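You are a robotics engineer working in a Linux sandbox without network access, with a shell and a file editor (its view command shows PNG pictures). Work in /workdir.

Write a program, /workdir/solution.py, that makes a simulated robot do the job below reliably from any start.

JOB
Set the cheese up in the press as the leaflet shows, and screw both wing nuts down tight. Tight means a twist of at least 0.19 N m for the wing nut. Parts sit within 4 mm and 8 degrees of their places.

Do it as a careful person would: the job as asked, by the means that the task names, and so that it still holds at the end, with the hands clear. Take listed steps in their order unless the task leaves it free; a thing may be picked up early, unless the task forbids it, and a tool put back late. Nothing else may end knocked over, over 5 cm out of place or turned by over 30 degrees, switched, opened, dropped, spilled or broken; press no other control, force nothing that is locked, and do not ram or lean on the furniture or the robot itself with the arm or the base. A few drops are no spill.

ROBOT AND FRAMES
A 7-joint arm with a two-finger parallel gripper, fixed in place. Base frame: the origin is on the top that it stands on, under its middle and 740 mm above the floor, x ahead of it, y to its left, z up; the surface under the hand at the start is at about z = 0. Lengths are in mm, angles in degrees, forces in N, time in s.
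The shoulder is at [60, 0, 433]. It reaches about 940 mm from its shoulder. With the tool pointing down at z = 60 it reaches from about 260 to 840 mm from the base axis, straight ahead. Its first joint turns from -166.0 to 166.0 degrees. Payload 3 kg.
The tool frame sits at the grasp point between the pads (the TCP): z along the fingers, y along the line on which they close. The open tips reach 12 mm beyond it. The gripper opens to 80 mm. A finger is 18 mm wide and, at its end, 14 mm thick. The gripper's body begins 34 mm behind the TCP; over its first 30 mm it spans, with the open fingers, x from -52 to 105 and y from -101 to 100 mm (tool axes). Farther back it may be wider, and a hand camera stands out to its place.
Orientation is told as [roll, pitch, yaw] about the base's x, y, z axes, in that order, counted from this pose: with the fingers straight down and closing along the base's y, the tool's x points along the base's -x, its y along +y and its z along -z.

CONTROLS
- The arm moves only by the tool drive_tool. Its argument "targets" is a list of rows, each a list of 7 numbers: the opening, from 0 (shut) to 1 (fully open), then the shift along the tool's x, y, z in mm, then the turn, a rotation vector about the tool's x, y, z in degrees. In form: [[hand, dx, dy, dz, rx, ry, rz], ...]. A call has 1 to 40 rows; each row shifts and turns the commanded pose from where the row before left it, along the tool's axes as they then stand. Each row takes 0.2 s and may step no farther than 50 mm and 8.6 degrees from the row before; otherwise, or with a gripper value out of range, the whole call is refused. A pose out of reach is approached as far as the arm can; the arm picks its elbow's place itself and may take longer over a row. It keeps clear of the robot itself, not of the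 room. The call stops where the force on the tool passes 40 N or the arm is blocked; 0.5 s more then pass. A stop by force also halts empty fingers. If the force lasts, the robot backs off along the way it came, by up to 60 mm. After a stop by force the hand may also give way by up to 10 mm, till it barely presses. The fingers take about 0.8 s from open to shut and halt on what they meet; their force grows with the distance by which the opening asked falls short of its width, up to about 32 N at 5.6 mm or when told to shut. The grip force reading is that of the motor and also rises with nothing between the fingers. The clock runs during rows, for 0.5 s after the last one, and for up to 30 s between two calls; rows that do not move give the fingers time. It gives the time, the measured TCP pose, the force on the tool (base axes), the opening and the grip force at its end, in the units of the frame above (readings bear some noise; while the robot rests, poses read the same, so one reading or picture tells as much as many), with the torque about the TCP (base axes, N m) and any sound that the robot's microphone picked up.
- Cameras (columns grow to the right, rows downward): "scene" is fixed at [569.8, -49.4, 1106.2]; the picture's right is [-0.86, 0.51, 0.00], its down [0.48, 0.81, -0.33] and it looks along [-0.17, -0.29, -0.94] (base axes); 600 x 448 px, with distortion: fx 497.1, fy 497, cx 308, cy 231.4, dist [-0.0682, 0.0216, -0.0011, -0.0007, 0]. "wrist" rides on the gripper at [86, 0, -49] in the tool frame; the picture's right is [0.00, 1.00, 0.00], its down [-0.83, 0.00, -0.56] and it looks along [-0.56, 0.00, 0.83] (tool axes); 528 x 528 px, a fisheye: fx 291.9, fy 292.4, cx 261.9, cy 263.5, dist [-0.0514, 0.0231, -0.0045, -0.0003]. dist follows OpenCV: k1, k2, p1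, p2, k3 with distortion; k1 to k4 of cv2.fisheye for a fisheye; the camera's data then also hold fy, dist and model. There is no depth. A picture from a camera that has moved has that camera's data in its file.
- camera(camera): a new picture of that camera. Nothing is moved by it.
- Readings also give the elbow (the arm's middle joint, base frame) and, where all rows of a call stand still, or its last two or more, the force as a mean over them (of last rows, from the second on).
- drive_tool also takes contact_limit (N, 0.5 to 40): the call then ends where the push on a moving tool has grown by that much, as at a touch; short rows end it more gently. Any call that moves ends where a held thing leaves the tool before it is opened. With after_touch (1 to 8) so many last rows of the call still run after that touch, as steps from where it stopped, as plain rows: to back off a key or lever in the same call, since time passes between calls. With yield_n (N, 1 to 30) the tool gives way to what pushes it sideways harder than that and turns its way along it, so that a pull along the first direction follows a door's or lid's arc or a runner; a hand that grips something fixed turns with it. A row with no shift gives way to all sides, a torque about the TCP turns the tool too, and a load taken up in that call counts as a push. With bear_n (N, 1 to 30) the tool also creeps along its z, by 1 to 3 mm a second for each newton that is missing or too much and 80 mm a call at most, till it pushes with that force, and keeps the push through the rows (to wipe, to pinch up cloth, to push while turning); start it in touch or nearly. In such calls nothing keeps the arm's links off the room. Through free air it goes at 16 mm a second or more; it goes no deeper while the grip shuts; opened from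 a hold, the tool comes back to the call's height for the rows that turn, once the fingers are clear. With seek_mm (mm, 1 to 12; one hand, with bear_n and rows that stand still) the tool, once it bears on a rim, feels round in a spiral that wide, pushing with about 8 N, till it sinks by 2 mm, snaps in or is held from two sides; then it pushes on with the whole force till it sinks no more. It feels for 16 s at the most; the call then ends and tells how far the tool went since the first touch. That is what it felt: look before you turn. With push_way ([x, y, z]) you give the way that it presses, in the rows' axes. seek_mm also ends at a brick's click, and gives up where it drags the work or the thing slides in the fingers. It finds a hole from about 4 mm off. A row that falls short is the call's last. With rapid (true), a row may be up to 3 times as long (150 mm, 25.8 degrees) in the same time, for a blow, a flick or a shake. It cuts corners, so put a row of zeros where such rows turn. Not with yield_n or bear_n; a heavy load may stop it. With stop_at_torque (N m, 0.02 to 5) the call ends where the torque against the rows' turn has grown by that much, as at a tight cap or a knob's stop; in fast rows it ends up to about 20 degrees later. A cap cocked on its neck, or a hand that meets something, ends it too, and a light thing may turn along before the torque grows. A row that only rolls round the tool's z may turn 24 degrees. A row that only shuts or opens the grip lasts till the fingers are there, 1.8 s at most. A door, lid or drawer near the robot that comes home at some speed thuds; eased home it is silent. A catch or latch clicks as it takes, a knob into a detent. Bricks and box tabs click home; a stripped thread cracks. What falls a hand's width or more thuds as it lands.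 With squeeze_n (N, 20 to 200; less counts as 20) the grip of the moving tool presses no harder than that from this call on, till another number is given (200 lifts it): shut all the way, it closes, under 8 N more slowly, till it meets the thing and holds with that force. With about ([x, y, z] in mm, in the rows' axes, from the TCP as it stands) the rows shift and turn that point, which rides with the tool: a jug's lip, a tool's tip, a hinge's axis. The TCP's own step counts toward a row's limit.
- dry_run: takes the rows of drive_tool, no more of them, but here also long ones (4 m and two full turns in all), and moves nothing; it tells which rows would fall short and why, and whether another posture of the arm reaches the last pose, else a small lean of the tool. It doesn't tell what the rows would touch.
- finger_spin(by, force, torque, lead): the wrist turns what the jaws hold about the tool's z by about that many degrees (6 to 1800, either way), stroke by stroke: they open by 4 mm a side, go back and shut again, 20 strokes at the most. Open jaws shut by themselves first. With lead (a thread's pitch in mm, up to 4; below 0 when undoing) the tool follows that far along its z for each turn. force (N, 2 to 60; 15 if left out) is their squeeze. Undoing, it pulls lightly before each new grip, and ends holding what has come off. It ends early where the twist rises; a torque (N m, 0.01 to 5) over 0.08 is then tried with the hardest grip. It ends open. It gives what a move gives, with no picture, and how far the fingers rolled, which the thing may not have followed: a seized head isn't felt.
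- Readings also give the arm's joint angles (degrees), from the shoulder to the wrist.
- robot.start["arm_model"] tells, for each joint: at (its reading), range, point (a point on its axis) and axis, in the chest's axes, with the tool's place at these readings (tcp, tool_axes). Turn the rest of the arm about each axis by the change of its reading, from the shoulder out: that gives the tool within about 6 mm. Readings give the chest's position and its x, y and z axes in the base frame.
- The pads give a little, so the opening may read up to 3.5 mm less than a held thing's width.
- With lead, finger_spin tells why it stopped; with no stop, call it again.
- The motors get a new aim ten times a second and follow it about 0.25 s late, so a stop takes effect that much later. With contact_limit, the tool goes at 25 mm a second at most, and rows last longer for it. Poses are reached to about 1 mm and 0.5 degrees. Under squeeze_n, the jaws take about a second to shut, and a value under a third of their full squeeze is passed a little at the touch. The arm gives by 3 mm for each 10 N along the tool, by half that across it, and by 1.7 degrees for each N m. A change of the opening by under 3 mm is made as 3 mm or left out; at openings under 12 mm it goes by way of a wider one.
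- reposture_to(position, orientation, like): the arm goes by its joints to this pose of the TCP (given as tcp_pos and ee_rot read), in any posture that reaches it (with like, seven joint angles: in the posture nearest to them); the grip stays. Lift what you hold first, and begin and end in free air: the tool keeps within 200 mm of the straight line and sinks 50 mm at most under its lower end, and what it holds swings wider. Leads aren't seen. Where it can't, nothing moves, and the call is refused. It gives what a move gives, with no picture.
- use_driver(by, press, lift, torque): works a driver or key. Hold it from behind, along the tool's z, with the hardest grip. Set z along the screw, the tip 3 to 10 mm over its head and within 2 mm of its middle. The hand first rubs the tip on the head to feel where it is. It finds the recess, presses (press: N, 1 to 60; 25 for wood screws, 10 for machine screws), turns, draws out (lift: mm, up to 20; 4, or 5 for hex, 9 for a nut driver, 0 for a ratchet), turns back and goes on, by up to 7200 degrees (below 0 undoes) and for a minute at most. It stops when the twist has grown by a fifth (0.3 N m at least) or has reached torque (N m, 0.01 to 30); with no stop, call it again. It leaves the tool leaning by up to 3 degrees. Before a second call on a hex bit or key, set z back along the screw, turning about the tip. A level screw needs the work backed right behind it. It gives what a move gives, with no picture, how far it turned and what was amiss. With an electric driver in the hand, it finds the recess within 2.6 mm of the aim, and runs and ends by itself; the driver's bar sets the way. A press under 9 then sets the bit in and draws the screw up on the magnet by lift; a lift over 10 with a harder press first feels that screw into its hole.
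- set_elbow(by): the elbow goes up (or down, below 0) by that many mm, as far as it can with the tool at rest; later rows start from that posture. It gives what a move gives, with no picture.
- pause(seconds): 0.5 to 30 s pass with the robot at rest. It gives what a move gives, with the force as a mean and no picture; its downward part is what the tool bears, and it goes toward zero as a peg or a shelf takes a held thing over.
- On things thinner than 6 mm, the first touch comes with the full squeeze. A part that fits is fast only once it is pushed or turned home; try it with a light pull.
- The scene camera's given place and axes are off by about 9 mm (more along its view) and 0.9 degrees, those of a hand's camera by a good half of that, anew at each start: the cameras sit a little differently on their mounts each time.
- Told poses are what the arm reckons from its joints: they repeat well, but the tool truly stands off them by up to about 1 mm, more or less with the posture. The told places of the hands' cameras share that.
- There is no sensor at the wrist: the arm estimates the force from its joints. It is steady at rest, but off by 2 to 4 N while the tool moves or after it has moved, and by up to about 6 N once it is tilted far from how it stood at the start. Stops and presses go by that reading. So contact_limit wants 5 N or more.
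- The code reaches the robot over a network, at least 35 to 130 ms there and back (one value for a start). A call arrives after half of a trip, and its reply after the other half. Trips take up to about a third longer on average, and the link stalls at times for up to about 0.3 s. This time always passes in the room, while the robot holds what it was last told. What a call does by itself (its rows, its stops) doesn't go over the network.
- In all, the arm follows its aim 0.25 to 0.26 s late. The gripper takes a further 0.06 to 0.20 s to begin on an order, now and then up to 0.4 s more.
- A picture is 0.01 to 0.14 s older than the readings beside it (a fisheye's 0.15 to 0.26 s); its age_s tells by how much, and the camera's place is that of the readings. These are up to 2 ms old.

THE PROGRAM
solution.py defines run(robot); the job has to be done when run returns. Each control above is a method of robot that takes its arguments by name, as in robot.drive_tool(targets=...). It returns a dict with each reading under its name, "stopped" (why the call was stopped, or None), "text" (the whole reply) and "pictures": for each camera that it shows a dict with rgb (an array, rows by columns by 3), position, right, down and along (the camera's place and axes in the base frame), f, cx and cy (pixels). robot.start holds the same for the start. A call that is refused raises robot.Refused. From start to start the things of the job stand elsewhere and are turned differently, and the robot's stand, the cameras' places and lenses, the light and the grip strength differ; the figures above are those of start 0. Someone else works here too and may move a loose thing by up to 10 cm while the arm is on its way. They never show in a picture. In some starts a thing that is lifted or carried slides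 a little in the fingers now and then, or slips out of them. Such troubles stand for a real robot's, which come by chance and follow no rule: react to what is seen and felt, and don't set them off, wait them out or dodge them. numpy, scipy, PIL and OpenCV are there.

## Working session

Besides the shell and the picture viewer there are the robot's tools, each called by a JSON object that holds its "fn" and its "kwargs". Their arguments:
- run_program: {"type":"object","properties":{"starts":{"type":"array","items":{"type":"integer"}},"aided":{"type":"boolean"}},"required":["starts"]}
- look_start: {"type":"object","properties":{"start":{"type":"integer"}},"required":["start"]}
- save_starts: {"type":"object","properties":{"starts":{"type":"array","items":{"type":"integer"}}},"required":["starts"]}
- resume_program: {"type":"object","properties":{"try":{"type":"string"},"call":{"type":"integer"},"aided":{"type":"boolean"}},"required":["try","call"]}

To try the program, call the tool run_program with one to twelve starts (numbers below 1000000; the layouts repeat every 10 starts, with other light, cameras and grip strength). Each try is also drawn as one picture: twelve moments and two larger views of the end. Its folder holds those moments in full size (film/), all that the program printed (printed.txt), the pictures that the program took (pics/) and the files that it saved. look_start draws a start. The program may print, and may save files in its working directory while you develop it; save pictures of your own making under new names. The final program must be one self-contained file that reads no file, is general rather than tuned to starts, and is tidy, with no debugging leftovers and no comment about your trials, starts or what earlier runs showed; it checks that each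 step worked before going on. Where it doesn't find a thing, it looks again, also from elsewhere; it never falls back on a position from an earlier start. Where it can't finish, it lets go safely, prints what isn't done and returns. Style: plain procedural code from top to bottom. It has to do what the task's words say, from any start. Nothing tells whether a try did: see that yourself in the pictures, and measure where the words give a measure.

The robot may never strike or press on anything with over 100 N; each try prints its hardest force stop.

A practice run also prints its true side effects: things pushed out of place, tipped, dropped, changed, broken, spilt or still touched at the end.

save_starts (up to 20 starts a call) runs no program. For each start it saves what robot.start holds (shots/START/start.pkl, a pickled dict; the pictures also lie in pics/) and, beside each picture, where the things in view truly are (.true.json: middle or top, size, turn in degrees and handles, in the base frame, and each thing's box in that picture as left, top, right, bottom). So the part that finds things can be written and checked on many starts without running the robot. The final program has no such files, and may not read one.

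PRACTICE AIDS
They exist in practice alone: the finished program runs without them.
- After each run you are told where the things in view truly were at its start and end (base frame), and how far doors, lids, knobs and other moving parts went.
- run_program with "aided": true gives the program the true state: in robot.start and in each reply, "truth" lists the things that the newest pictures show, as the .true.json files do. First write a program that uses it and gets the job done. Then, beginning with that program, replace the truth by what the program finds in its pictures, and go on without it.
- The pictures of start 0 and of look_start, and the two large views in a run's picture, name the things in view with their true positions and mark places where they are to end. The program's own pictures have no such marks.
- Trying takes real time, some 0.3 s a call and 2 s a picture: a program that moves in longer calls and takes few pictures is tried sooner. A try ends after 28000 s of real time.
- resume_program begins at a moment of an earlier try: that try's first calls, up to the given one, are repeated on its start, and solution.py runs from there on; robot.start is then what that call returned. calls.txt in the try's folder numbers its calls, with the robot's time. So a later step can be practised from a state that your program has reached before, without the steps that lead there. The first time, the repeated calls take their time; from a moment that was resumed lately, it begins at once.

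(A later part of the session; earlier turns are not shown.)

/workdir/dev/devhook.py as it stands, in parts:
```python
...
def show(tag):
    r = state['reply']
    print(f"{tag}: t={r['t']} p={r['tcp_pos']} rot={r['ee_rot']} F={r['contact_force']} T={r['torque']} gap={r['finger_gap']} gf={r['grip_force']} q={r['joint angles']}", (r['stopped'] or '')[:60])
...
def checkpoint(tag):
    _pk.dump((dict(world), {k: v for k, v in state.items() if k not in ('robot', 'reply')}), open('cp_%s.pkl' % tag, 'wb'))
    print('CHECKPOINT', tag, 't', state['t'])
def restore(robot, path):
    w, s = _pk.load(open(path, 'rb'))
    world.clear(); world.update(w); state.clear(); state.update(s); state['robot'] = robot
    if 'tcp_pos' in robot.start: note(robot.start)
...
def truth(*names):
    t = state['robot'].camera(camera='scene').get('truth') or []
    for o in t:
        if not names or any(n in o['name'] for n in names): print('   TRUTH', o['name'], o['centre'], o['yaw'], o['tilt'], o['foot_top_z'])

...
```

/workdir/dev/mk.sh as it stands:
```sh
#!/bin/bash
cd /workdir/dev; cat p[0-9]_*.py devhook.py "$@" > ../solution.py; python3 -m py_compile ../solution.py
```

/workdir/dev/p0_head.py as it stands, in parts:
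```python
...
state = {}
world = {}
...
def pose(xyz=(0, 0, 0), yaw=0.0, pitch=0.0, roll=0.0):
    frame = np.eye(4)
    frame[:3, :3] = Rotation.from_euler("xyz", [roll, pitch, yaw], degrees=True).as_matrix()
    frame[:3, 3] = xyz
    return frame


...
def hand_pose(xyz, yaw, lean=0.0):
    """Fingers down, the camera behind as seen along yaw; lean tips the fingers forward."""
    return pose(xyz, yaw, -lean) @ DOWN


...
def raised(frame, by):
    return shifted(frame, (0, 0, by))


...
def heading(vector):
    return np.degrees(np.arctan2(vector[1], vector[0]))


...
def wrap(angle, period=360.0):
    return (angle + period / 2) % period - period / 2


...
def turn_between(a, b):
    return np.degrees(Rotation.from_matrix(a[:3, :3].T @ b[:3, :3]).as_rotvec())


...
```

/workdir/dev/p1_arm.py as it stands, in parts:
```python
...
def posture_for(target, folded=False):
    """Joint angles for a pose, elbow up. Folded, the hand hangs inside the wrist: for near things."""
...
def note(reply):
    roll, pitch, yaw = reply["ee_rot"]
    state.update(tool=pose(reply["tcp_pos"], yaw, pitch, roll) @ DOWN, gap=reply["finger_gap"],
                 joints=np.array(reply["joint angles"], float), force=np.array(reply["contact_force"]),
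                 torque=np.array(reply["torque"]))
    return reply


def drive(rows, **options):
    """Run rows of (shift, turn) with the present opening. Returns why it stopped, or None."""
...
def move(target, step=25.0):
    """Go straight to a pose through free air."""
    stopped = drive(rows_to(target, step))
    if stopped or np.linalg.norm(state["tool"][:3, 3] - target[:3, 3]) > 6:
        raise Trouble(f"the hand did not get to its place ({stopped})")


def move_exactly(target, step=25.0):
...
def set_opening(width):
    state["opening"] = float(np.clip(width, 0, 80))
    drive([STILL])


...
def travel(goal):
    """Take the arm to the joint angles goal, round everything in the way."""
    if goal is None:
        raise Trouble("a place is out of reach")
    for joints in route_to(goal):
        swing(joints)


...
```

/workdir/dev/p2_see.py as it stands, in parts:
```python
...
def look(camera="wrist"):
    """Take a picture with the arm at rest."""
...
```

{"fn": "resume_program", "kwargs": {"try": "013_start7", "call": 348, "aided": true}}

```text
start 7: the program ran to its end; ended at 558 s after 104 calls; force stops 0; side effects: cp nut1 is still touched; picture: runs/014_start7/film.png
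truly, at the start (base frame, mm): press base middle [541.0, -78.0, 110.0], turned -178.0 degrees; whey pan middle [813.0, -90.0, 10.0], turned 159.0 degrees; cheese mould middle [683.0, 132.0, 43.0], turned -170.0 degrees; wooden follower middle [899.0, 144.0, 30.0], turned 180.0 degrees; press bar middle [249.0, -173.0, 12.0], turned -177.0 degrees; press spring middle [387.0, 94.0, 28.0], turned -180.0 degrees; press spring middle [307.0, 94.0, 28.0], turned -180.0 degrees; wing nut middle [392.0, 159.0, 24.0], turned -180.0 degrees; wing nut middle [302.0, 159.0, 24.0], turned -180.0 degrees; peg board middle [347.0, 124.0, 10.0], turned -180.0 degrees
truly, at the end (base frame, mm): press base middle [541.0, -78.0, 110.0], turned -178.0 degrees; whey pan middle [543.0, -77.0, 42.0], turned 149.0 degrees; cheese mould middle [542.0, -77.0, 78.0], turned 161.0 degrees; wooden follower middle [543.0, -77.0, 118.0], turned -142.0 degrees; press bar middle [541.0, -79.0, 160.0], turned 2.0 degrees; press spring middle [641.0, -74.0, 190.0], turned -13.0 degrees; press spring middle [441.0, -82.0, 190.0], turned -18.0 degrees; wing nut middle [641.0, -74.0, 226.0], turned 26.0 degrees; wing nut middle [441.0, -82.0, 229.0], turned -29.0 degrees; peg board middle [347.0, 124.0, 10.0], turned -180.0 degrees
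 -1.2, 0.2] T=[0.02, 0.28, 0.0] gap=43.7 gf=0.1 q=[39.9, 35.9, 3.7, 141.3, 141.3, -3.5, 81.1] 
at: t=499.4 p=[302.8, 158.7, 26.3] rot=[0.0, 0.0, -179.5] F=[2.1, -1.7, 0.2] T=[0.07, 0.14, 0.12] gap=43.7 gf=0.1 q=[43.5, 41.1, 0.3, 138.6, 142.2, -0.4, 81.0] 
shut: t=501.1 p=[302.8, 158.7, 26.2] rot=[0.0, 0.0, -179.5] F=[1.9, -1.7, 0.2] T=[0.07, 0.13, 0.12] gap=20.4 gf=40.0 q=[43.5, 41.1, 0.3, 138.6, 142.3, -0.4, 81.0] 
lifted: t=503.8 p=[303.2, 159.2, 106.1] rot=[0.1, 0.0, -179.5] F=[0.8, -1.5, 0.1] T=[0.16, 0.05, 0.03] gap=20.4 gf=40.1 q=[27.0, 27.5, 16.1, 144.6, 139.8, -11.5, 80.4] 
in hand p=[ 0.14  0.76 16.23] rpy=[-179.86   -0.02  179.62] 0.8088235294117647 expected p=[-0.22 -0.25 16.2 ] rpy=[180.     0.   179.95]
[ -12.13  -11.39    0.    157.18   -0.     34.21 -164.32]
      swing 2 [ 17.22  17.78  12.08 147.75 104.7   -0.07  19.07] -> [ 17.7  17.7  11.5 147.8 104.5   0.2  19.3] 508.0
      swing 2 [  7.43   8.05   8.05 150.89  69.8   11.36 -42.06] -> [  6.1   8.1   9.3 150.8  70.   11.3 -42.3] 511.1
      swing 3 [  7.43   8.05   8.05 150.89  69.8   11.36 -42.06] -> [  6.1   8.1   9.3 150.8  70.   11.3 -42.3] 511.1
      swing 3 [ -12.13  -11.39    0.    157.18   -0.     34.21 -164.32] -> [  -8.9  -11.4   -3.3  157.1   -1.7   34.3 -162.6] 515.4
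over: t=523.5 p=[441.4, -82.3, 238.8] rot=[-0.1, 0.1, 151.8] F=[1.8, -2.4, 1.3] T=[0.12, 0.14, 0.18] gap=20.4 gf=40.4 q=[-8.2, -4.3, -4.1, 158.2, -0.4, 26.0, -163.7] 
CHECKPOINT over t 524.6
True
down1: t=526.7 p=[441.3, -82.1, 234.7] rot=[-0.1, 0.0, 151.8] F=[2.0, -2.3, 0.3] T=[0.02, 0.12, 0.24] gap=20.4 gf=39.9 q=[-8.2, -3.5, -4.1, 158.2, -0.3, 25.3, -163.8] stopped in row 7: the force on the tool changed by as much a
   TRUTH wing nut [641.0, -74.0, 226.0] 25.0 0 [213.0, 240.0]
   TRUTH wing nut [441.0, -82.0, 232.0] 152.0 0 [218.0, 245.0]
None
turn: t=530.7 p=[441.4, -81.6, 233.7] rot=[-0.2, -0.1, -88.0] F=[-3.5, 2.0, 6.1] T=[0.12, 0.06, -0.08] gap=20.4 gf=40.3 q=[-17.4, -3.3, 5.5, 158.0, 0.4, 25.4, 75.7] 
   TRUTH wing nut [641.0, -74.0, 226.0] 25.0 0 [213.0, 240.0]
   TRUTH wing nut [441.0, -82.0, 231.0] -88.0 0 [217.0, 244.0]
stroke t=544 gap 20.4 [441.4 -83.4 233.5] [-1.4 -0.5  1.4] -> [441.  -81.2 232.8] [-0.7  4.2  1.3] turned 180 Tz 0.16 -> 0.11 [-15.6   3.6  74.8] 
stroke t=558 gap 20.4 [441. -82. 233.] [ 0.7 -0.4  0.7] -> [441.4 -82.5 232.5] [ 0.7 -0.6  2.4] turned 122 Tz 0.02 -> 0.23 [-12.3   0.1  17.3] stopped in row 10: the torque grew by the amount asked; the commanded 
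CHECKPOINT nut2 t 557.6
```

```bash
cd /workdir/dev; cat ../runs/014*/printed.txt | grep -v "swing" | cut -c1-250 | head -60; tail -2 ../runs/014*/calls.txt
```

```text
stroke t=421 gap 20.4 [641.2 -74.3 233. ] [-1.   0.   1.1] -> [641.2 -74.4 232.4] [ 2.3 -0.1  0.3] turned 180 Tz 0.09 -> -0.07 [ 31.5 -39.5  62.1] 
stroke t=433 gap 20.4 [641.9 -74.8 232.9] [-0.3 -2.2  3.8] -> [641.7 -74.1 232.3] [0.9 1.2 4.4] turned 180 Tz -0.11 -> -0.02 [ 31.1 -39.2  62.1] 
stroke t=446 gap 20.4 [641.8 -74.6 231.3] [ 1.6  0.  -0.6] -> [641.6 -74.1 230.7] [1.9 3.8 0.6] turned 181 Tz -0.02 -> 0.01 [ 30.5 -38.5  62.7] 
stroke t=459 gap 20.4 [641.6 -74.4 229.9] [ 1.9 -0.6  0.4] -> [641.6 -74.4 229.5] [ 1.1 -0.8  1.9] turned 180 Tz 0.05 -> 0.07 [ 30.1 -38.1  63.8] 
   TRUTH press base [541.0, -78.0, 110.0] -178.0 0 [0.0, 220.0]
   TRUTH press bar [542.0, -79.0, 160.0] 2.0 0 [148.0, 172.0]
   TRUTH press spring [642.0, -74.0, 190.0] -13.0 0 [172.0, 208.0]
   TRUTH press spring [442.0, -82.0, 190.0] -18.0 0 [172.0, 208.0]
   TRUTH wing nut [641.0, -74.0, 227.0] -88.0 0 [214.0, 241.0]
   TRUTH wing nut [302.0, 159.0, 24.0] -180.0 0 [10.0, 37.0]
stroke t=470 gap 20.4 [641.7 -74.9 230.4] [ 1.1 -0.2  0.9] -> [641.7 -73.9 229.7] [0.7 1.9 0.9] turned 180 Tz 0.10 -> 0.11 [ 31.  -39.   62.8] 
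stroke t=481 gap 20.4 [641.9 -74.8 229.2] [ 0.  -0.4  0.1] -> [641.6 -74.6 229. ] [ 1.1 -0.1  0.9] turned 66 Tz -0.05 -> 0.15 [  9.9 -17.3 -40. ] stopped in row 5: the torque grew by the amount asked; the commanded p
CHECKPOINT nut1 t 483.4
look: t=489.6 p=[301.9, 159.1, 95.9] rot=[0.0, 0.1, 179.8] F=[3.2, -0.2, 1.1] T=[0.06, 0.31, 0.04] gap=43.7 gf=0.1 q=[31.2, 29.2, 10.2, 142.7, 148.9, -9.7, 71.0] 
nut 2 p=[302.58 158.95  10.  ] rpy=[   0.      0.   -179.45] 0.9473684210526315
above: t=495.1 p=[302.1, 158.7, 54.6] rot=[0.0, 0.1, -179.6] F=[3.1, -1.2, 0.2] T=[0.02, 0.28, 0.0] gap=43.7 gf=0.1 q=[39.9, 35.9, 3.7, 141.3, 141.3, -3.5, 81.1] 
at: t=499.4 p=[302.8, 158.7, 26.3] rot=[0.0, 0.0, -179.5] F=[2.1, -1.7, 0.2] T=[0.07, 0.14, 0.12] gap=43.7 gf=0.1 q=[43.5, 41.1, 0.3, 138.6, 142.2, -0.4, 81.0] 
shut: t=501.1 p=[302.8, 158.7, 26.2] rot=[0.0, 0.0, -179.5] F=[1.9, -1.7, 0.2] T=[0.07, 0.13, 0.12] gap=20.4 gf=40.0 q=[43.5, 41.1, 0.3, 138.6, 142.3, -0.4, 81.0] 
lifted: t=503.8 p=[303.2, 159.2, 106.1] rot=[0.1, 0.0, -179.5] F=[0.8, -1.5, 0.1] T=[0.16, 0.05, 0.03] gap=20.4 gf=40.1 q=[27.0, 27.5, 16.1, 144.6, 139.8, -11.5, 80.4] 
in hand p=[ 0.14  0.76 16.23] rpy=[-179.86   -0.02  179.62] 0.8088235294117647 expected p=[-0.22 -0.25 16.2 ] rpy=[180.     0.   179.95]
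[ -12.13  -11.39    0.    157.18   -0.     34.21 -164.32]
over: t=523.5 p=[441.4, -82.3, 238.8] rot=[-0.1, 0.1, 151.8] F=[1.8, -2.4, 1.3] T=[0.12, 0.14, 0.18] gap=20.4 gf=40.4 q=[-8.2, -4.3, -4.1, 158.2, -0.4, 26.0, -163.7] 
CHECKPOINT over t 524.6
True
down1: t=526.7 p=[441.3, -82.1, 234.7] rot=[-0.1, 0.0, 151.8] F=[2.0, -2.3, 0.3] T=[0.02, 0.12, 0.24] gap=20.4 gf=39.9 q=[-8.2, -3.5, -4.1, 158.2, -0.3, 25.3, -163.8] stopped in row 7: the force on the tool changed by as much a
   TRUTH wing nut [641.0, -74.0, 226.0] 25.0 0 [213.0, 240.0]
   TRUTH wing nut [441.0, -82.0, 232.0] 152.0 0 [218.0, 245.0]
None
turn: t=530.7 p=[441.4, -81.6, 233.7] rot=[-0.2, -0.1, -88.0] F=[-3.5, 2.0, 6.1] T=[0.12, 0.06, -0.08] gap=20.4 gf=40.3 q=[-17.4, -3.3, 5.5, 158.0, 0.4, 25.4, 75.7] 
   TRUTH wing nut [641.0, -74.0, 226.0] 25.0 0 [213.0, 240.0]
   TRUTH wing nut [441.0, -82.0, 231.0] -88.0 0 [217.0, 244.0]
stroke t=544 gap 20.4 [441.4 -83.4 233.5] [-1.4 -0.5  1.4] -> [441.  -81.2 232.8] [-0.7  4.2  1.3] turned 180 Tz 0.16 -> 0.11 [-15.6   3.6  74.8] 
stroke t=558 gap 20.4 [441. -82. 233.] [ 0.7 -0.4  0.7] -> [441.4 -82.5 232.5] [ 0.7 -0.6  2.4] turned 122 Tz 0.02 -> 0.23 [-12.3   0.1  17.3] stopped in row 10: the torque grew by the amount asked; the commanded 
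CHECKPOINT nut2 t 557.6
449 554.3 s drive_tool
450 557.6 s drive_tool
```

```bash
cd /workdir/dev; cat > e10.py <<'E'

PITCH = 1.5
def back(nut):
    G = hand_pose(nut['at'], nut['yaw'])
    set_opening(64)
    if np.linalg.norm(state['tool'][:2, 3] - G[:2, 3]) > 10:
        move(raised(state['tool'], 40))
        travel(posture_for(raised(G, 40))); move(raised(G, 20))
    else:
        turn = wrap(heading(state['tool'][:3, 1]) - heading(G[:3, 1]) + 150) - 150
        n = int(-turn / 24) + 1
        if n > 1: drive([[0, 0, 0, 0, 0, turn / n]] * n)
    move(G)
    set_opening(0)

def stroke(nut, limit, parts=1):
    back(nut)
    a = state['tool']; Ta = state['torque'][2]; Fa = state['force']; gap = state['gap']
    Ts = []
    for i in range(parts):
        stopped = drive([[0, 0, PITCH / 24, 0, 0, 15]] * (12 // parts), stop_at_torque=limit)
        Ts.append(state['torque'][2])
        if stopped: break
    b = state['tool']
    turned = wrap(heading(a[:3, 1]) - heading(b[:3, 1]) - 90) + 90
    print('stroke t=%.0f gap %.1f' % (state['t'], gap), a[:3, 3], Fa, '->', b[:3, 3], state['force'], 'turned %.0f Tz %.2f ->' % (turned, Ta), np.array(Ts), state['joints'][[0, 2, 6]], (stopped or '')[:50])
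    if turned > 150: nut['at'][:2] += 0.5 * ((a[:2, 3] + b[:2, 3]) / 2 - nut['at'][:2])
    nut['at'][2] -= PITCH * turned / 360
    yaw = nut['yaw'] - turned
    nut['yaw'] = nut['mid'] + wrap(yaw - nut['mid'], 180)
    return stopped

def run(robot):
    restore(robot, '/workdir/runs/014_start7/cp_nut2.pkl')
    nuts = state['nuts']
    nuts[0].update(yaw=25.0 + 180, mid=125.0); nuts[1].update(yaw=-29.0 + 180, mid=125.0)
    world['nut 2'] = pose(nuts[1]['at'] - [0, 0, 16], nuts[1]['yaw'])
    for i in range(6):
        r = note(robot.pause(seconds=0.5 if i < 3 else 2)); print(r['torque'], r['contact_force'])
    print(r['text'])
    for k, n in ((1, 10), (0, 7)):
        for i in range(n):
            stroke(nuts[k], 0.6)
        truth('nut', 'bar', 'spring', 'base')
    checkpoint('touch')
    for k in (0, 1, 0, 1):
        for i in range(2):
            if stroke(nuts[k], 0.6, 4): break
        truth('nut', 'bar', 'spring', 'base', 'follower')
        checkpoint('last')
E
./mk.sh e10.py
```

```text
(no output)
```

{"fn": "resume_program", "kwargs": {"try": "014_start7", "call": 450, "aided": true}}

```text
start 7: the program ran to its end; ended at 785 s after 146 calls; force stops 0; side effects: none; picture: runs/015_start7/film.png
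truly, at the start (base frame, mm): press base middle [541.0, -78.0, 110.0], turned -178.0 degrees; whey pan middle [813.0, -90.0, 10.0], turned 159.0 degrees; cheese mould middle [683.0, 132.0, 43.0], turned -170.0 degrees; wooden follower middle [899.0, 144.0, 30.0], turned 180.0 degrees; press bar middle [249.0, -173.0, 12.0], turned -177.0 degrees; press spring middle [387.0, 94.0, 28.0], turned -180.0 degrees; press spring middle [307.0, 94.0, 28.0], turned -180.0 degrees; wing nut middle [392.0, 159.0, 24.0], turned -180.0 degrees; wing nut middle [302.0, 159.0, 24.0], turned -180.0 degrees; peg board middle [347.0, 124.0, 10.0], turned -180.0 degrees
truly, at the end (base frame, mm): press base middle [568.0, -4.0, 110.0], turned 136.0 degrees; whey pan middle [570.0, -4.0, 42.0], turned 103.0 degrees; cheese mould middle [569.0, -4.0, 78.0], turned 115.0 degrees; wooden follower middle [571.0, -4.0, 118.0], turned 171.0 degrees; press bar middle [569.0, -3.0, 160.0], turned -45.0 degrees; press spring middle [640.0, -73.0, 190.0], turned -61.0 degrees; press spring middle [497.0, 68.0, 190.0], turned -65.0 degrees; wing nut middle [640.0, -74.0, 223.0], turned 141.0 degrees; wing nut middle [497.0, 66.0, 223.0], turned 107.0 degrees; peg board middle [347.0, 124.0, 10.0], turned -180.0 degrees; small farm cheese middle [150.0, -360.0, 22.0], turned 180.0 degrees
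.0]
   TRUTH press spring [470.0, 34.0, 190.0] -53.0 0 [172.0, 208.0]
   TRUTH wing nut [640.0, -74.0, 223.0] 153.0 0 [209.0, 236.0]
   TRUTH wing nut [470.0, 32.0, 223.0] 120.0 0 [209.0, 236.0]
CHECKPOINT last t 723.7
stroke t=737 gap 0.0 [440.5 -82.5 224.8] [ 0.5 -1.8 -0.1] -> [440.8 -82.3 224.2] [ 3.2 -1.7 -0.2] turned 180 Tz 0.23 -> [0.02 0.31 0.02 0.03] [-15.6   3.5 101.3] 
stroke t=748 gap 0.0 [440.  -82.6 224.6] [ 1.1 -0.8  1.3] -> [440.4 -82.7 223.5] [ 0.9 -2.2 -0.2] turned 180 Tz 0.11 -> [0.09 0.2  0.12 0.24] [-14.4   2.2 102.3] 
   TRUTH press base [555.0, -21.0, 110.0] 148.0 0 [0.0, 220.0]
   TRUTH wooden follower [558.0, -21.0, 118.0] -176.0 0 [88.0, 148.0]
   TRUTH press bar [555.0, -21.0, 160.0] -33.0 0 [148.0, 172.0]
   TRUTH press spring [640.0, -73.0, 190.0] -48.0 0 [172.0, 208.0]
   TRUTH press spring [470.0, 34.0, 190.0] -53.0 0 [172.0, 208.0]
   TRUTH wing nut [640.0, -74.0, 223.0] 153.0 0 [209.0, 236.0]
   TRUTH wing nut [470.0, 32.0, 223.0] 120.0 0 [209.0, 236.0]
CHECKPOINT last t 748.4
stroke t=762 gap 20.4 [640.5 -75.1 225. ] [ 2.2 -1.5 -0.2] -> [640.6 -75.  225.1] [4.5 0.7 0.8] turned 12 Tz 0.08 -> [0.16] [  -5.9   -1.4 -113.7] stopped in row 3: the torque grew by the amount as
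   TRUTH press base [568.0, -4.0, 110.0] 136.0 0 [0.0, 220.0]
   TRUTH wooden follower [571.0, -4.0, 118.0] 171.0 0 [88.0, 148.0]
   TRUTH press bar [569.0, -3.0, 160.0] -45.0 0 [148.0, 172.0]
   TRUTH press spring [640.0, -73.0, 190.0] -61.0 0 [172.0, 208.0]
   TRUTH press spring [497.0, 68.0, 190.0] -65.0 0 [172.0, 208.0]
   TRUTH wing nut [640.0, -74.0, 223.0] 141.0 0 [209.0, 236.0]
   TRUTH wing nut [497.0, 66.0, 223.0] 107.0 0 [209.0, 236.0]
CHECKPOINT last t 761.5
stroke t=774 gap 0.0 [440.2 -82.8 224.1] [ 2.1 -1.4 -0.5] -> [440.4 -82.7 222.8] [ 0.1 -1.5  1.4] turned 180 Tz 0.11 -> [0.16 0.17 0.11 0.14] [-14.6   2.4 102.4] 
stroke t=785 gap 0.0 [440.8 -83.4 223.3] [ 3.3 -1.2  0.5] -> [440.  -83.1 222.6] [2.1 0.3 0.3] turned 180 Tz -0.01 -> [ 0.19  0.08 -0.09  0.09] [-13.5   1.2 103.3] 
   TRUTH press base [568.0, -4.0, 110.0] 136.0 0 [0.0, 220.0]
   TRUTH wooden follower [571.0, -4.0, 118.0] 171.0 0 [88.0, 148.0]
   TRUTH press bar [569.0, -3.0, 160.0] -45.0 0 [148.0, 172.0]
   TRUTH press spring [640.0, -73.0, 190.0] -61.0 0 [172.0, 208.0]
   TRUTH press spring [497.0, 68.0, 190.0] -65.0 0 [172.0, 208.0]
   TRUTH wing nut [640.0, -74.0, 223.0] 141.0 0 [209.0, 236.0]
   TRUTH wing nut [497.0, 66.0, 223.0] 107.0 0 [209.0, 236.0]
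CHECKPOINT last t 785.2
```

```bash
cd /workdir/dev; cat ../runs/015*/printed.txt | grep -v "swing" | cut -c1-250 | head -100; tail -2 ../runs/015*/calls.txt
```

```text
[0.23, 0.22, 0.05] [0.7, -0.1, 1.1]
[0.22, 0.23, 0.04] [0.8, 0.1, 1.1]
[0.23, 0.22, 0.05] [0.9, 0.0, 1.2]
[0.22, 0.22, 0.05] [0.9, 0.0, 0.9]
[0.22, 0.22, 0.07] [0.8, -0.2, 1.2]
[0.21, 0.23, 0.06] [0.9, -0.2, 1.2]
t: 565.4
tcp_pos: [442.4, -79.9, 233.3]
ee_rot: [-0.1, -0.3, 54.5]
contact_force: [0.9, -0.2, 1.2]
mean force: [0.87, -0.17, 1.16]
torque: [0.21, 0.23, 0.06]
finger_gap: 20.4
grip_force: 39.6
joint angles: [-8.4, -3.2, -3.5, 158.2, 0.0, 24.8, -66.5]
elbow: [122.9, -14.1, 753.0]
chest position: [0.0, -0.0, 433.0]
chest axes: [[1.0, 0.0, 0.0], [0.0, 1.0, 0.0], [0.0, 0.0, 1.0]]
stroke t=575 gap 50.4 [441.8 -82.3 232. ] [ 1.9 -0.7  0.5] -> [440.3 -81.4 231.5] [-4.6  2.1  1.4] turned 180 Tz -0.04 -> [0.01] [-11.2  -0.9  17.7] 
stroke t=584 gap 50.2 [442.  -82.8 232.3] [ 1.  -1.9  0.8] -> [439.7 -81.4 231.6] [-3.4  2.3  6.4] turned 180 Tz 0.00 -> [0.06] [-9.9 -2.2 18. ] 
stroke t=594 gap 50.2 [440.8 -82.4 231.7] [-0.2 -0.2  1. ] -> [440.7 -82.4 230.9] [ 1.8 -1.4  3.8] turned 180 Tz 0.07 -> [0.18] [-9.4 -2.9 18.4] 
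stroke t=603 gap 50.4 [440.8 -82.4 230.6] [ 1.4 -1.   1. ] -> [440.8 -82.6 230. ] [ 0.8 -1.6  5.4] turned 180 Tz 0.12 -> [-0.05] [-8.9 -3.4 18.8] 
stroke t=612 gap 50.4 [441.1 -82.9 229.9] [ 1.7 -1.3  1. ] -> [440.1 -82.3 229.2] [-2.1 -3.3  6.7] turned 180 Tz -0.02 -> [-0.01] [-8.4 -3.9 19.8] 
stroke t=621 gap 50.4 [441.2 -83.  228.6] [ 2.  -3.1  2.9] -> [440.3 -82.3 227.7] [-2.4  1.4  2.4] turned 180 Tz 0.08 -> [-0.09] [-7.6 -4.7 19.1] 
stroke t=631 gap 50.4 [440.8 -82.7 228.4] [ 1.3 -0.7  1.5] -> [440.7 -82.7 227.8] [-1.8 -1.5  4.1] turned 180 Tz 0.15 -> [0.07] [-7.7 -4.6 19.8] 
stroke t=640 gap 50.4 [440.7 -82.7 227.4] [ 1.1 -2.1  1.7] -> [440.7 -82.6 226.8] [ 0.7 -1.8 -0.2] turned 180 Tz 0.08 -> [0.1] [-7.5 -4.8 19. ] 
stroke t=648 gap 50.4 [441.  -83.2 226.6] [ 0.8 -0.7  1.5] -> [440.  -82.7 225.9] [-3.6  0.   5.8] turned 180 Tz 0.03 -> [-0.04] [-6.7 -5.7 19.2] 
stroke t=657 gap 50.4 [440.8 -83.  225.5] [ 0.1 -1.4  0.6] -> [440.8 -82.4 225.6] [2.4 0.8 1.2] turned 82 Tz -0.06 -> [-0.28] [ -4.2  -8.2 -77.1] stopped in row 6: the torque grew by the amount as
   TRUTH press base [540.0, -79.0, 110.0] -178.0 0 [0.0, 220.0]
   TRUTH press bar [541.0, -80.0, 160.0] 2.0 0 [148.0, 172.0]
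   TRUTH press spring [640.0, -74.0, 190.0] -13.0 0 [172.0, 208.0]
   TRUTH press spring [441.0, -83.0, 190.0] -18.0 0 [172.0, 208.0]
   TRUTH wing nut [640.0, -75.0, 226.0] 26.0 0 [213.0, 240.0]
stroke t=669 gap 20.4 [641.3 -74.2 228.9] [ 2.1 -1.2  2.8] -> [639.4 -75.4 228.2] [-6.1 -0.4  4.8] turned 180 Tz -0.06 -> [0.18] [ -2.3  -5.1 -34.7] 
stroke t=678 gap 20.4 [640.9 -74.5 228.3] [ 1.5 -1.5  0.5] -> [640.4 -75.1 227.6] [-2.8 -1.1  6.1] turned 180 Tz 0.04 -> [0.22] [ -2.6  -4.8 -34.2] 
stroke t=688 gap 20.4 [641.  -74.3 227.5] [ 2.3 -2.6  0.9] -> [639.8 -75.  226.8] [-0.9 -2.8  1.6] turned 180 Tz -0.05 -> [0.] [ -2.6  -4.8 -33.8] 
stroke t=697 gap 20.4 [640.9 -74.3 226.7] [ 0.9 -3.   1.2] -> [640.1 -74.9 226.4] [-1.8 -1.1  3.7] turned 180 Tz 0.18 -> [0.11] [ -2.   -5.4 -33.3] 
stroke t=706 gap 20.4 [640.2 -74.5 226.3] [ 1.8 -3.   1.2] -> [641.  -74.1 225.6] [4.4 1.1 2.5] turned 180 Tz 0.06 -> [0.07] [ -1.9  -5.3 -33.1] 
stroke t=715 gap 20.4 [640.6 -74.6 225.4] [ 1.3 -0.9  0.6] -> [640.8 -75.2 225.2] [ 0.7 -2.7  0.4] turned 61 Tz 0.09 -> [0.37] [ -23.9   16.7 -142.1] stopped in row 6: the torque grew by the amount as
stroke t=719 gap 20.4 [641.  -75.  225.3] [ 1.2 -1.5  0.9] -> [640.5 -74.2 225. ] [ 4.7 -0.4  2.1] turned 10 Tz 0.21 -> [0.22] [ -22.4   15.2 -133. ] stopped in row 3: the torque grew by the amount as
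   TRUTH press base [545.0, -40.0, 110.0] 161.0 0 [0.0, 220.0]
   TRUTH press bar [545.0, -40.0, 160.0] -20.0 0 [148.0, 172.0]
   TRUTH press spring [640.0, -73.0, 190.0] -35.0 0 [172.0, 208.0]
   TRUTH press spring [450.0, -6.0, 190.0] -40.0 0 [172.0, 208.0]
   TRUTH wing nut [639.0, -73.0, 223.0] 168.0 0 [209.0, 236.0]
   TRUTH wing nut [451.0, -7.0, 223.0] 132.0 0 [209.0, 236.0]
CHECKPOINT touch t 719.0
stroke t=724 gap 20.4 [640.5 -74.3 225. ] [ 2.9 -0.5  2.1] -> [640.2 -74.3 225. ] [ 2.6 -0.1  1.4] turned 15 Tz 0.14 -> [0.09] [ -20.1   12.8 -119.3] stopped in row 3: the torque grew by the amount as
   TRUTH press base [555.0, -21.0, 110.0] 148.0 0 [0.0, 220.0]
   TRUTH wooden follower [558.0, -21.0, 118.0] -176.0 0 [88.0, 148.0]
   TRUTH press bar [555.0, -21.0, 160.0] -33.0 0 [148.0, 172.0]
   TRUTH press spring [640.0, -73.0, 190.0] -48.0 0 [172.0, 208.0]
   TRUTH press spring [470.0, 34.0, 190.0] -53.0 0 [172.0, 208.0]
   TRUTH wing nut [640.0, -74.0, 223.0] 153.0 0 [209.0, 236.0]
   TRUTH wing nut [470.0, 32.0, 223.0] 120.0 0 [209.0, 236.0]
CHECKPOINT last t 723.7
stroke t=737 gap 0.0 [440.5 -82.5 224.8] [ 0.5 -1.8 -0.1] -> [440.8 -82.3 224.2] [ 3.2 -1.7 -0.2] turned 180 Tz 0.23 -> [0.02 0.31 0.02 0.03] [-15.6   3.5 101.3] 
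stroke t=748 gap 0.0 [440.  -82.6 224.6] [ 1.1 -0.8  1.3] -> [440.4 -82.7 223.5] [ 0.9 -2.2 -0.2] turned 180 Tz 0.11 -> [0.09 0.2  0.12 0.24] [-14.4   2.2 102.3] 
   TRUTH press base [555.0, -21.0, 110.0] 148.0 0 [0.0, 220.0]
   TRUTH wooden follower [558.0, -21.0, 118.0] -176.0 0 [88.0, 148.0]
   TRUTH press bar [555.0, -21.0, 160.0] -33.0 0 [148.0, 172.0]
   TRUTH press spring [640.0, -73.0, 190.0] -48.0 0 [172.0, 208.0]
   TRUTH press spring [470.0, 34.0, 190.0] -53.0 0 [172.0, 208.0]
   TRUTH wing nut [640.0, -74.0, 223.0] 153.0 0 [209.0, 236.0]
   TRUTH wing nut [470.0, 32.0, 223.0] 120.0 0 [209.0, 236.0]
CHECKPOINT last t 748.4
stroke t=762 gap 20.4 [640.5 -75.1 225. ] [ 2.2 -1.5 -0.2] -> [640.6 -75.  225.1] [4.5 0.7 0.8] turned 12 Tz 0.08 -> [0.16] [  -5.9   -1.4 -113.7] stopped in row 3: the torque grew by the amount as
   TRUTH press base [568.0, -4.0, 110.0] 136.0 0 [0.0, 220.0]
   TRUTH wooden follower [571.0, -4.0, 118.0] 171.0 0 [88.0, 148.0]
   TRUTH press bar [569.0, -3.0, 160.0] -45.0 0 [148.0, 172.0]
   TRUTH press spring [640.0, -73.0, 190.0] -61.0 0 [172.0, 208.0]
   TRUTH press spring [497.0, 68.0, 190.0] -65.0 0 [172.0, 208.0]
   TRUTH wing nut [640.0, -74.0, 223.0] 141.0 0 [209.0, 236.0]
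   TRUTH wing nut [497.0, 66.0, 223.0] 107.0 0 [209.0, 236.0]
CHECKPOINT last t 761.5
stroke t=774 gap 0.0 [440.2 -82.8 224.1] [ 2.1 -1.4 -0.5] -> [440.4 -82.7 222.8] [ 0.1 -1.5  1.4] turned 180 Tz 0.11 -> [0.16 0.17 0.11 0.14] [-14.6   2.4 102.4] 
stroke t=785 gap 0.0 [440.8 -83.4 223.3] [ 3.3 -1.2  0.5] -> [440.  -83.1 222.6] [2.1 0.3 0.3] turned 180 Tz -0.01 -> [ 0.19  0.08 -0.09  0.09] [-13.5   1.2 103.3] 
   TRUTH press base [568.0, -4.0, 110.0] 136.0 0 [0.0, 220.0]
   TRUTH wooden follower [571.0, -4.0, 118.0] 171.0 0 [88.0, 148.0]
   TRUTH press bar [569.0, -3.0, 160.0] -45.0 0 [148.0, 172.0]
   TRUTH press spring [640.0, -73.0, 190.0] -61.0 0 [172.0, 208.0]
   TRUTH press spring [497.0, 68.0, 190.0] -65.0 0 [172.0, 208.0]
   TRUTH wing nut [640.0, -74.0, 223.0] 141.0 0 [209.0, 236.0]
   TRUTH wing nut [497.0, 66.0, 223.0] 107.0 0 [209.0, 236.0]
CHECKPOINT last t 785.2
595 785.2 s drive_tool
596 785.3 s camera
```

```bash
cd /workdir/dev; grep -n -E " (69[7-9]|70[0-9]|71[0-5])\." ../runs/015*/calls.txt; cat > e11.py <<'E'

def get(name, near):
    t = state['robot'].camera(camera='scene').get('truth') or []
    t = [o for o in t if name in o['name']]
    return min(t, key=lambda o: np.hypot(o['centre'][0] - near[0], o['centre'][1] - near[1]))

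def run(robot):
    restore(robot, '/workdir/runs/014_start7/cp_nut2.pkl')
    state['opening'] = 0
    show('start')
    at = np.array([640.5, -74.6, 225.4])
    set_opening(64)
    o = get('nut', at); print(o['yaw'], o['foot_top_z'])
    yaw = 125 + wrap(o['yaw'] - 125, 180)
    G = hand_pose(at, yaw)
    move(raised(state['tool'], 40)); travel(posture_for(raised(G, 40)))
    # noise in free air
    for rate, limit in ((3, 0.25), (3, 0.3), (3, 0.35), (1, 0.25), (1, 0.3), (15, 0.35)):
        res = []
        for i in range(6):
            sign = 1 if i % 2 == 0 else -1
            n = 20 if rate < 10 else 8
            a = state['tool']; T0 = state['torque'][2]
            s = drive([[0, 0, 0, 0, 0, sign * rate]] * n, stop_at_torque=limit)
            res.append('%s%.0f(%.2f>%.2f)' % ('STOP' if s else '', turn_between(a, state['tool'])[2], T0, state['torque'][2]))
        print(rate, limit, res)
    travel(posture_for(raised(G, 40))); move_exactly(G); set_opening(0); show('gripped')
    for i in range(22):
        drive([[0, 0, 0, 0, 0, 1]] * 2)
        y = heading(state['tool'][:3, 1]) - 90
        print('cmd %.0f hand %.1f T %s F %s' % (yaw - 2 * (i + 1), y % 360, state['torque'], state['force']), end=' ')
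        if i % 2 == 1:
            t = robot.camera(camera='scene')['truth']
            print([(o['name'][:5], o['yaw'], o['centre'][:2]) for o in t if 'nut' in o['name'] or 'base' in o['name']], end='')
            p = [o['yaw'] for o in t if 'base' in o['name']]
            if p and abs(wrap(p[0] + 178)) > 7: break
        print()
    set_opening(64); show('open'); truth('nut', 'base')
E
./mk.sh e11.py
```

```text
530:530 698.7 s drive_tool
531:531 701.0 s drive_tool
532:532 701.8 s drive_tool
533:533 703.2 s drive_tool
534:534 706.4 s drive_tool
535:535 707.9 s drive_tool
536:536 710.1 s drive_tool
537:537 711.0 s drive_tool
538:538 712.2 s drive_tool
539:539 714.7 s drive_tool
```

{"fn": "resume_program", "kwargs": {"try": "015_start7", "call": 534, "aided": true}}

```text
start 7: the program ran to its end; ended at 909 s after 82 calls; force stops 0; side effects: none; picture: runs/016_start7/film.png
truly, at the start (base frame, mm): press base middle [541.0, -78.0, 110.0], turned -178.0 degrees; whey pan middle [813.0, -90.0, 10.0], turned 159.0 degrees; cheese mould middle [683.0, 132.0, 43.0], turned -170.0 degrees; wooden follower middle [899.0, 144.0, 30.0], turned 180.0 degrees; press bar middle [249.0, -173.0, 12.0], turned -177.0 degrees; press spring middle [387.0, 94.0, 28.0], turned -180.0 degrees; press spring middle [307.0, 94.0, 28.0], turned -180.0 degrees; wing nut middle [392.0, 159.0, 24.0], turned -180.0 degrees; wing nut middle [302.0, 159.0, 24.0], turned -180.0 degrees; peg board middle [347.0, 124.0, 10.0], turned -180.0 degrees
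truly, at the end (base frame, mm): press base middle [540.0, -78.0, 110.0], turned -178.0 degrees; whey pan middle [542.0, -77.0, 42.0], turned 149.0 degrees; cheese mould middle [542.0, -77.0, 78.0], turned 162.0 degrees; wooden follower middle [543.0, -77.0, 118.0], turned -142.0 degrees; press bar middle [541.0, -79.0, 160.0], turned 3.0 degrees; press spring middle [641.0, -73.0, 190.0], turned -13.0 degrees; press spring middle [441.0, -83.0, 190.0], turned -18.0 degrees; wing nut middle [640.0, -74.0, 223.0], turned -177.0 degrees; wing nut middle [440.0, -82.0, 223.0], turned 154.0 degrees; leaflet middle [815.0, -314.0, 133.0], turned -179.0 degrees; peg board middle [347.0, 124.0, 10.0], turned -180.0 degrees
196.2 T [0.1  0.05 0.32] F [ 3.  -2.2  0.8] [('press', -178.0, [540.0, -78.0]), ('wing ', -164.0, [640.0, -74.0]), ('wing ', 154.0, [440.0, -83.0])]
cmd 194 hand 194.3 T [0.19 0.07 0.36] F [ 2.1 -3.4  0.1] 
cmd 192 hand 192.3 T [0.   0.22 0.34] F [ 2.9 -1.6  1.1] [('press', -178.0, [540.0, -78.0]), ('wing ', -167.0, [640.0, -74.0]), ('wing ', 154.0, [440.0, -83.0])]
cmd 190 hand 190.4 T [0.04 0.09 0.3 ] F [ 1.6 -1.3  1.3] 
cmd 188 hand 188.6 T [0.13 0.19 0.32] F [ 2.3 -2.2  0.6] [('press', -178.0, [540.0, -78.0]), ('wing ', -170.0, [640.0, -74.0]), ('wing ', 154.0, [440.0, -83.0])]
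cmd 186 hand 186.7 T [0.   0.28 0.45] F [ 3.4 -1.4  0.6] 
cmd 184 hand 184.5 T [-0.02  0.27  0.44] F [ 2.8 -2.3  0.4] [('press', -178.0, [540.0, -78.0]), ('wing ', -174.0, [640.0, -74.0]), ('wing ', 154.0, [440.0, -83.0])]
cmd 182 hand 182.6 T [-0.14  0.34  0.41] F [ 3.5 -1.3  1.9] 
cmd 180 hand 180.7 T [-0.1   0.15  0.46] F [ 0.9 -1.   1.8] [('press', -178.0, [540.0, -78.0]), ('wing ', -177.0, [640.0, -74.0]), ('wing ', 154.0, [440.0, -83.0])]
cmd 178 hand 178.9 T [-0.06  0.16  0.46] F [ 2.  -1.4  1.4] 
cmd 176 hand 176.5 T [0.03 0.12 0.47] F [ 1.8 -0.6  1.2] [('press', -178.0, [540.0, -78.0]), ('wing ', -178.0, [640.0, -74.0]), ('wing ', 154.0, [440.0, -83.0])]
cmd 174 hand 174.6 T [0.02 0.1  0.46] F [ 1.4 -0.9  1.8] 
cmd 172 hand 172.8 T [0.07 0.13 0.52] F [ 1.8 -2.3  2.1] [('press', -178.0, [540.0, -78.0]), ('wing ', -178.0, [640.0, -74.0]), ('wing ', 154.0, [440.0, -83.0])]
cmd 170 hand 170.6 T [0.13 0.12 0.53] F [ 4.2 -2.8  1.9] 
cmd 168 hand 168.5 T [0.05 0.05 0.51] F [ 1.2 -1.2  1.4] [('press', -178.0, [540.0, -78.0]), ('wing ', -177.0, [640.0, -74.0]), ('wing ', 154.0, [440.0, -82.0])]
cmd 166 hand 166.4 T [0.25 0.07 0.48] F [ 1.4 -1.8  2.3] 
cmd 164 hand 164.3 T [0.29 0.05 0.44] F [ 2.1 -3.1  2.5] [('press', -178.0, [540.0, -78.0]), ('wing ', -177.0, [640.0, -74.0]), ('wing ', 154.0, [440.0, -82.0])]
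cmd 162 hand 162.2 T [0.18 0.07 0.44] F [ 2.7 -2.4  2.3] 
cmd 160 hand 160.5 T [0.14 0.01 0.38] F [ 1.3 -1.5  2.3] [('press', -178.0, [540.0, -78.0]), ('wing ', -177.0, [640.0, -74.0]), ('wing ', 154.0, [440.0, -82.0])]
open: t=909.1 p=[641.1, -74.4, 225.5] rot=[0.0, -0.1, 160.2] F=[2.5, -0.2, 2.6] T=[0.04, 0.14, 0.19] gap=63.8 gf=0.0 q=[-23.2, 24.4, 16.0, 119.4, -10.7, 37.6, -160.2] 
   TRUTH press base [540.0, -78.0, 110.0] -178.0 0 [0.0, 220.0]
   TRUTH wing nut [640.0, -74.0, 223.0] -177.0 0 [209.0, 236.0]
   TRUTH wing nut [440.0, -82.0, 223.0] 154.0 0 [209.0, 236.0]
```

```bash
cd /workdir/dev; cat ../runs/016*/printed.txt | grep -v "swing" | cut -c1-250 | head -100; tail -2 ../runs/016*/calls.txt
```

```text
start: t=706.4 p=[641.1, -74.0, 225.6] rot=[-0.1, 0.1, 23.6] F=[4.4, 1.1, 2.5] T=[-0.19, 0.05, 0.07] gap=20.4 gf=40.2 q=[-1.9, 23.5, -5.3, 119.6, 3.3, 37.1, -33.1] 
-156.0 [209.0, 236.0]
3 0.25 ['60(0.22>0.25)', 'STOP-33(0.25>-0.02)', 'STOP37(-0.02>0.11)', '-60(0.11>0.25)', '60(0.25>0.02)', '-60(0.02>0.16)']
3 0.3 ['60(0.16>0.10)', '-60(0.10>0.28)', '60(0.28>0.08)', '-60(0.08>0.04)', '60(0.04>0.15)', '-60(0.15>0.04)']
3 0.35 ['60(0.04>0.27)', '-60(0.27>0.11)', '60(0.11>0.18)', '-60(0.18>0.25)', '60(0.25>0.19)', '-60(0.19>0.08)']
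1 0.25 ['20(0.08>-0.05)', '-20(-0.05>0.07)', '20(0.07>0.12)', '-20(0.12>0.15)', '20(0.15>0.20)', '-20(0.20>0.21)']
1 0.3 ['20(0.21>0.04)', '-20(0.04>0.14)', '20(0.14>0.12)', '-20(0.12>0.09)', '20(0.09>0.06)', '-20(0.06>0.16)']
15 0.35 ['120(0.16>-0.11)', '-121(-0.11>-0.06)', '121(-0.06>0.15)', '-121(0.15>0.15)', '120(0.15>-0.01)', '-120(-0.01>0.02)']
gripped: t=883.7 p=[640.9, -73.8, 225.6] rot=[0.0, 0.0, -156.1] F=[2.6, -1.6, -0.4] T=[0.05, -0.14, 0.07] gap=20.4 gf=40.4 q=[-30.3, 25.5, 23.2, 119.3, -15.9, 38.2, -200.4] 
cmd 202 hand 202.4 T [ 0.13 -0.14  0.29] F [ 1.8 -1.9  1. ] 
cmd 200 hand 200.5 T [ 0.25 -0.02  0.19] F [ 2.1 -2.1  1.1] [('press', -178.0, [540.0, -78.0]), ('wing ', -159.0, [640.0, -74.0]), ('wing ', 154.0, [440.0, -83.0])]
cmd 198 hand 198.4 T [0.28 0.06 0.3 ] F [ 2.6 -2.4  1. ] 
cmd 196 hand 196.2 T [0.1  0.05 0.32] F [ 3.  -2.2  0.8] [('press', -178.0, [540.0, -78.0]), ('wing ', -164.0, [640.0, -74.0]), ('wing ', 154.0, [440.0, -83.0])]
cmd 194 hand 194.3 T [0.19 0.07 0.36] F [ 2.1 -3.4  0.1] 
cmd 192 hand 192.3 T [0.   0.22 0.34] F [ 2.9 -1.6  1.1] [('press', -178.0, [540.0, -78.0]), ('wing ', -167.0, [640.0, -74.0]), ('wing ', 154.0, [440.0, -83.0])]
cmd 190 hand 190.4 T [0.04 0.09 0.3 ] F [ 1.6 -1.3  1.3] 
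cmd 188 hand 188.6 T [0.13 0.19 0.32] F [ 2.3 -2.2  0.6] [('press', -178.0, [540.0, -78.0]), ('wing ', -170.0, [640.0, -74.0]), ('wing ', 154.0, [440.0, -83.0])]
cmd 186 hand 186.7 T [0.   0.28 0.45] F [ 3.4 -1.4  0.6] 
cmd 184 hand 184.5 T [-0.02  0.27  0.44] F [ 2.8 -2.3  0.4] [('press', -178.0, [540.0, -78.0]), ('wing ', -174.0, [640.0, -74.0]), ('wing ', 154.0, [440.0, -83.0])]
cmd 182 hand 182.6 T [-0.14  0.34  0.41] F [ 3.5 -1.3  1.9] 
cmd 180 hand 180.7 T [-0.1   0.15  0.46] F [ 0.9 -1.   1.8] [('press', -178.0, [540.0, -78.0]), ('wing ', -177.0, [640.0, -74.0]), ('wing ', 154.0, [440.0, -83.0])]
cmd 178 hand 178.9 T [-0.06  0.16  0.46] F [ 2.  -1.4  1.4] 
cmd 176 hand 176.5 T [0.03 0.12 0.47] F [ 1.8 -0.6  1.2] [('press', -178.0, [540.0, -78.0]), ('wing ', -178.0, [640.0, -74.0]), ('wing ', 154.0, [440.0, -83.0])]
cmd 174 hand 174.6 T [0.02 0.1  0.46] F [ 1.4 -0.9  1.8] 
cmd 172 hand 172.8 T [0.07 0.13 0.52] F [ 1.8 -2.3  2.1] [('press', -178.0, [540.0, -78.0]), ('wing ', -178.0, [640.0, -74.0]), ('wing ', 154.0, [440.0, -83.0])]
cmd 170 hand 170.6 T [0.13 0.12 0.53] F [ 4.2 -2.8  1.9] 
cmd 168 hand 168.5 T [0.05 0.05 0.51] F [ 1.2 -1.2  1.4] [('press', -178.0, [540.0, -78.0]), ('wing ', -177.0, [640.0, -74.0]), ('wing ', 154.0, [440.0, -82.0])]
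cmd 166 hand 166.4 T [0.25 0.07 0.48] F [ 1.4 -1.8  2.3] 
cmd 164 hand 164.3 T [0.29 0.05 0.44] F [ 2.1 -3.1  2.5] [('press', -178.0, [540.0, -78.0]), ('wing ', -177.0, [640.0, -74.0]), ('wing ', 154.0, [440.0, -82.0])]
cmd 162 hand 162.2 T [0.18 0.07 0.44] F [ 2.7 -2.4  2.3] 
cmd 160 hand 160.5 T [0.14 0.01 0.38] F [ 1.3 -1.5  2.3] [('press', -178.0, [540.0, -78.0]), ('wing ', -177.0, [640.0, -74.0]), ('wing ', 154.0, [440.0, -82.0])]
open: t=909.1 p=[641.1, -74.4, 225.5] rot=[0.0, -0.1, 160.2] F=[2.5, -0.2, 2.6] T=[0.04, 0.14, 0.19] gap=63.8 gf=0.0 q=[-23.2, 24.4, 16.0, 119.4, -10.7, 37.6, -160.2] 
   TRUTH press base [540.0, -78.0, 110.0] -178.0 0 [0.0, 220.0]
   TRUTH wing nut [640.0, -74.0, 223.0] -177.0 0 [209.0, 236.0]
   TRUTH wing nut [440.0, -82.0, 223.0] 154.0 0 [209.0, 236.0]
615 909.1 s drive_tool
616 909.2 s camera
```

```bash
cd /workdir/dev; python3 - <<'E'
s=open('e11.py').read()
i=s.index("    # noise in free air"); 
s=s[:i]+'''    move_exactly(G); set_opening(0); show('gripped')
    def back(by):
        set_opening(64); drive([[0, 0, 0, 0, 0, -by / 4]] * 4); set_opening(0); show('regrip')
    def step(n, rate, **kw):
        s = drive([[0, 0, 0, 0, 0, rate]] * n, **kw)
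        y = heading(state['tool'][:3, 1]) - 90
        print('hand %.1f T %s F %s gap %.1f' % (y % 360, state['torque'], state['force'], state['gap']), 'STOP' if s else '', end=' ')
        t = robot.camera(camera='scene')['truth']
        print([(o['name'][:5], o['yaw'], o['centre'][:2]) for o in t if ('nut' in o['name'] and o['centre'][0] > 600) or 'base' in o['name']])
        return [o['yaw'] for o in t if 'base' in o['name']][0], s
    for i in range(3):
        step(5, 3); look()
    for i in range(16):
        p, s = step(2, 1.5)
        if i % 3 == 0: look()
        if abs(wrap(p + 178)) > 8: break
    look()
    set_opening(64); show('open'); truth('nut', 'base')
    o = get('nut', at); yaw = 125 + wrap(o['yaw'] - 125, 180)
    move_exactly(hand_pose(state['tool'][:3, 3], yaw)); set_opening(0); show('regrip')
    p, s = step(25, 3, stop_at_torque=0.45); look()
    if not s: step(10, 2, stop_at_torque=0.3)
    set_opening(64); show('open'); truth('nut', 'base'); look()
    move(raised(state['tool'], 40)); look()
'''
open('e11.py','w').write(s)
E
./mk.sh e11.py
```

```text
(no output)
```

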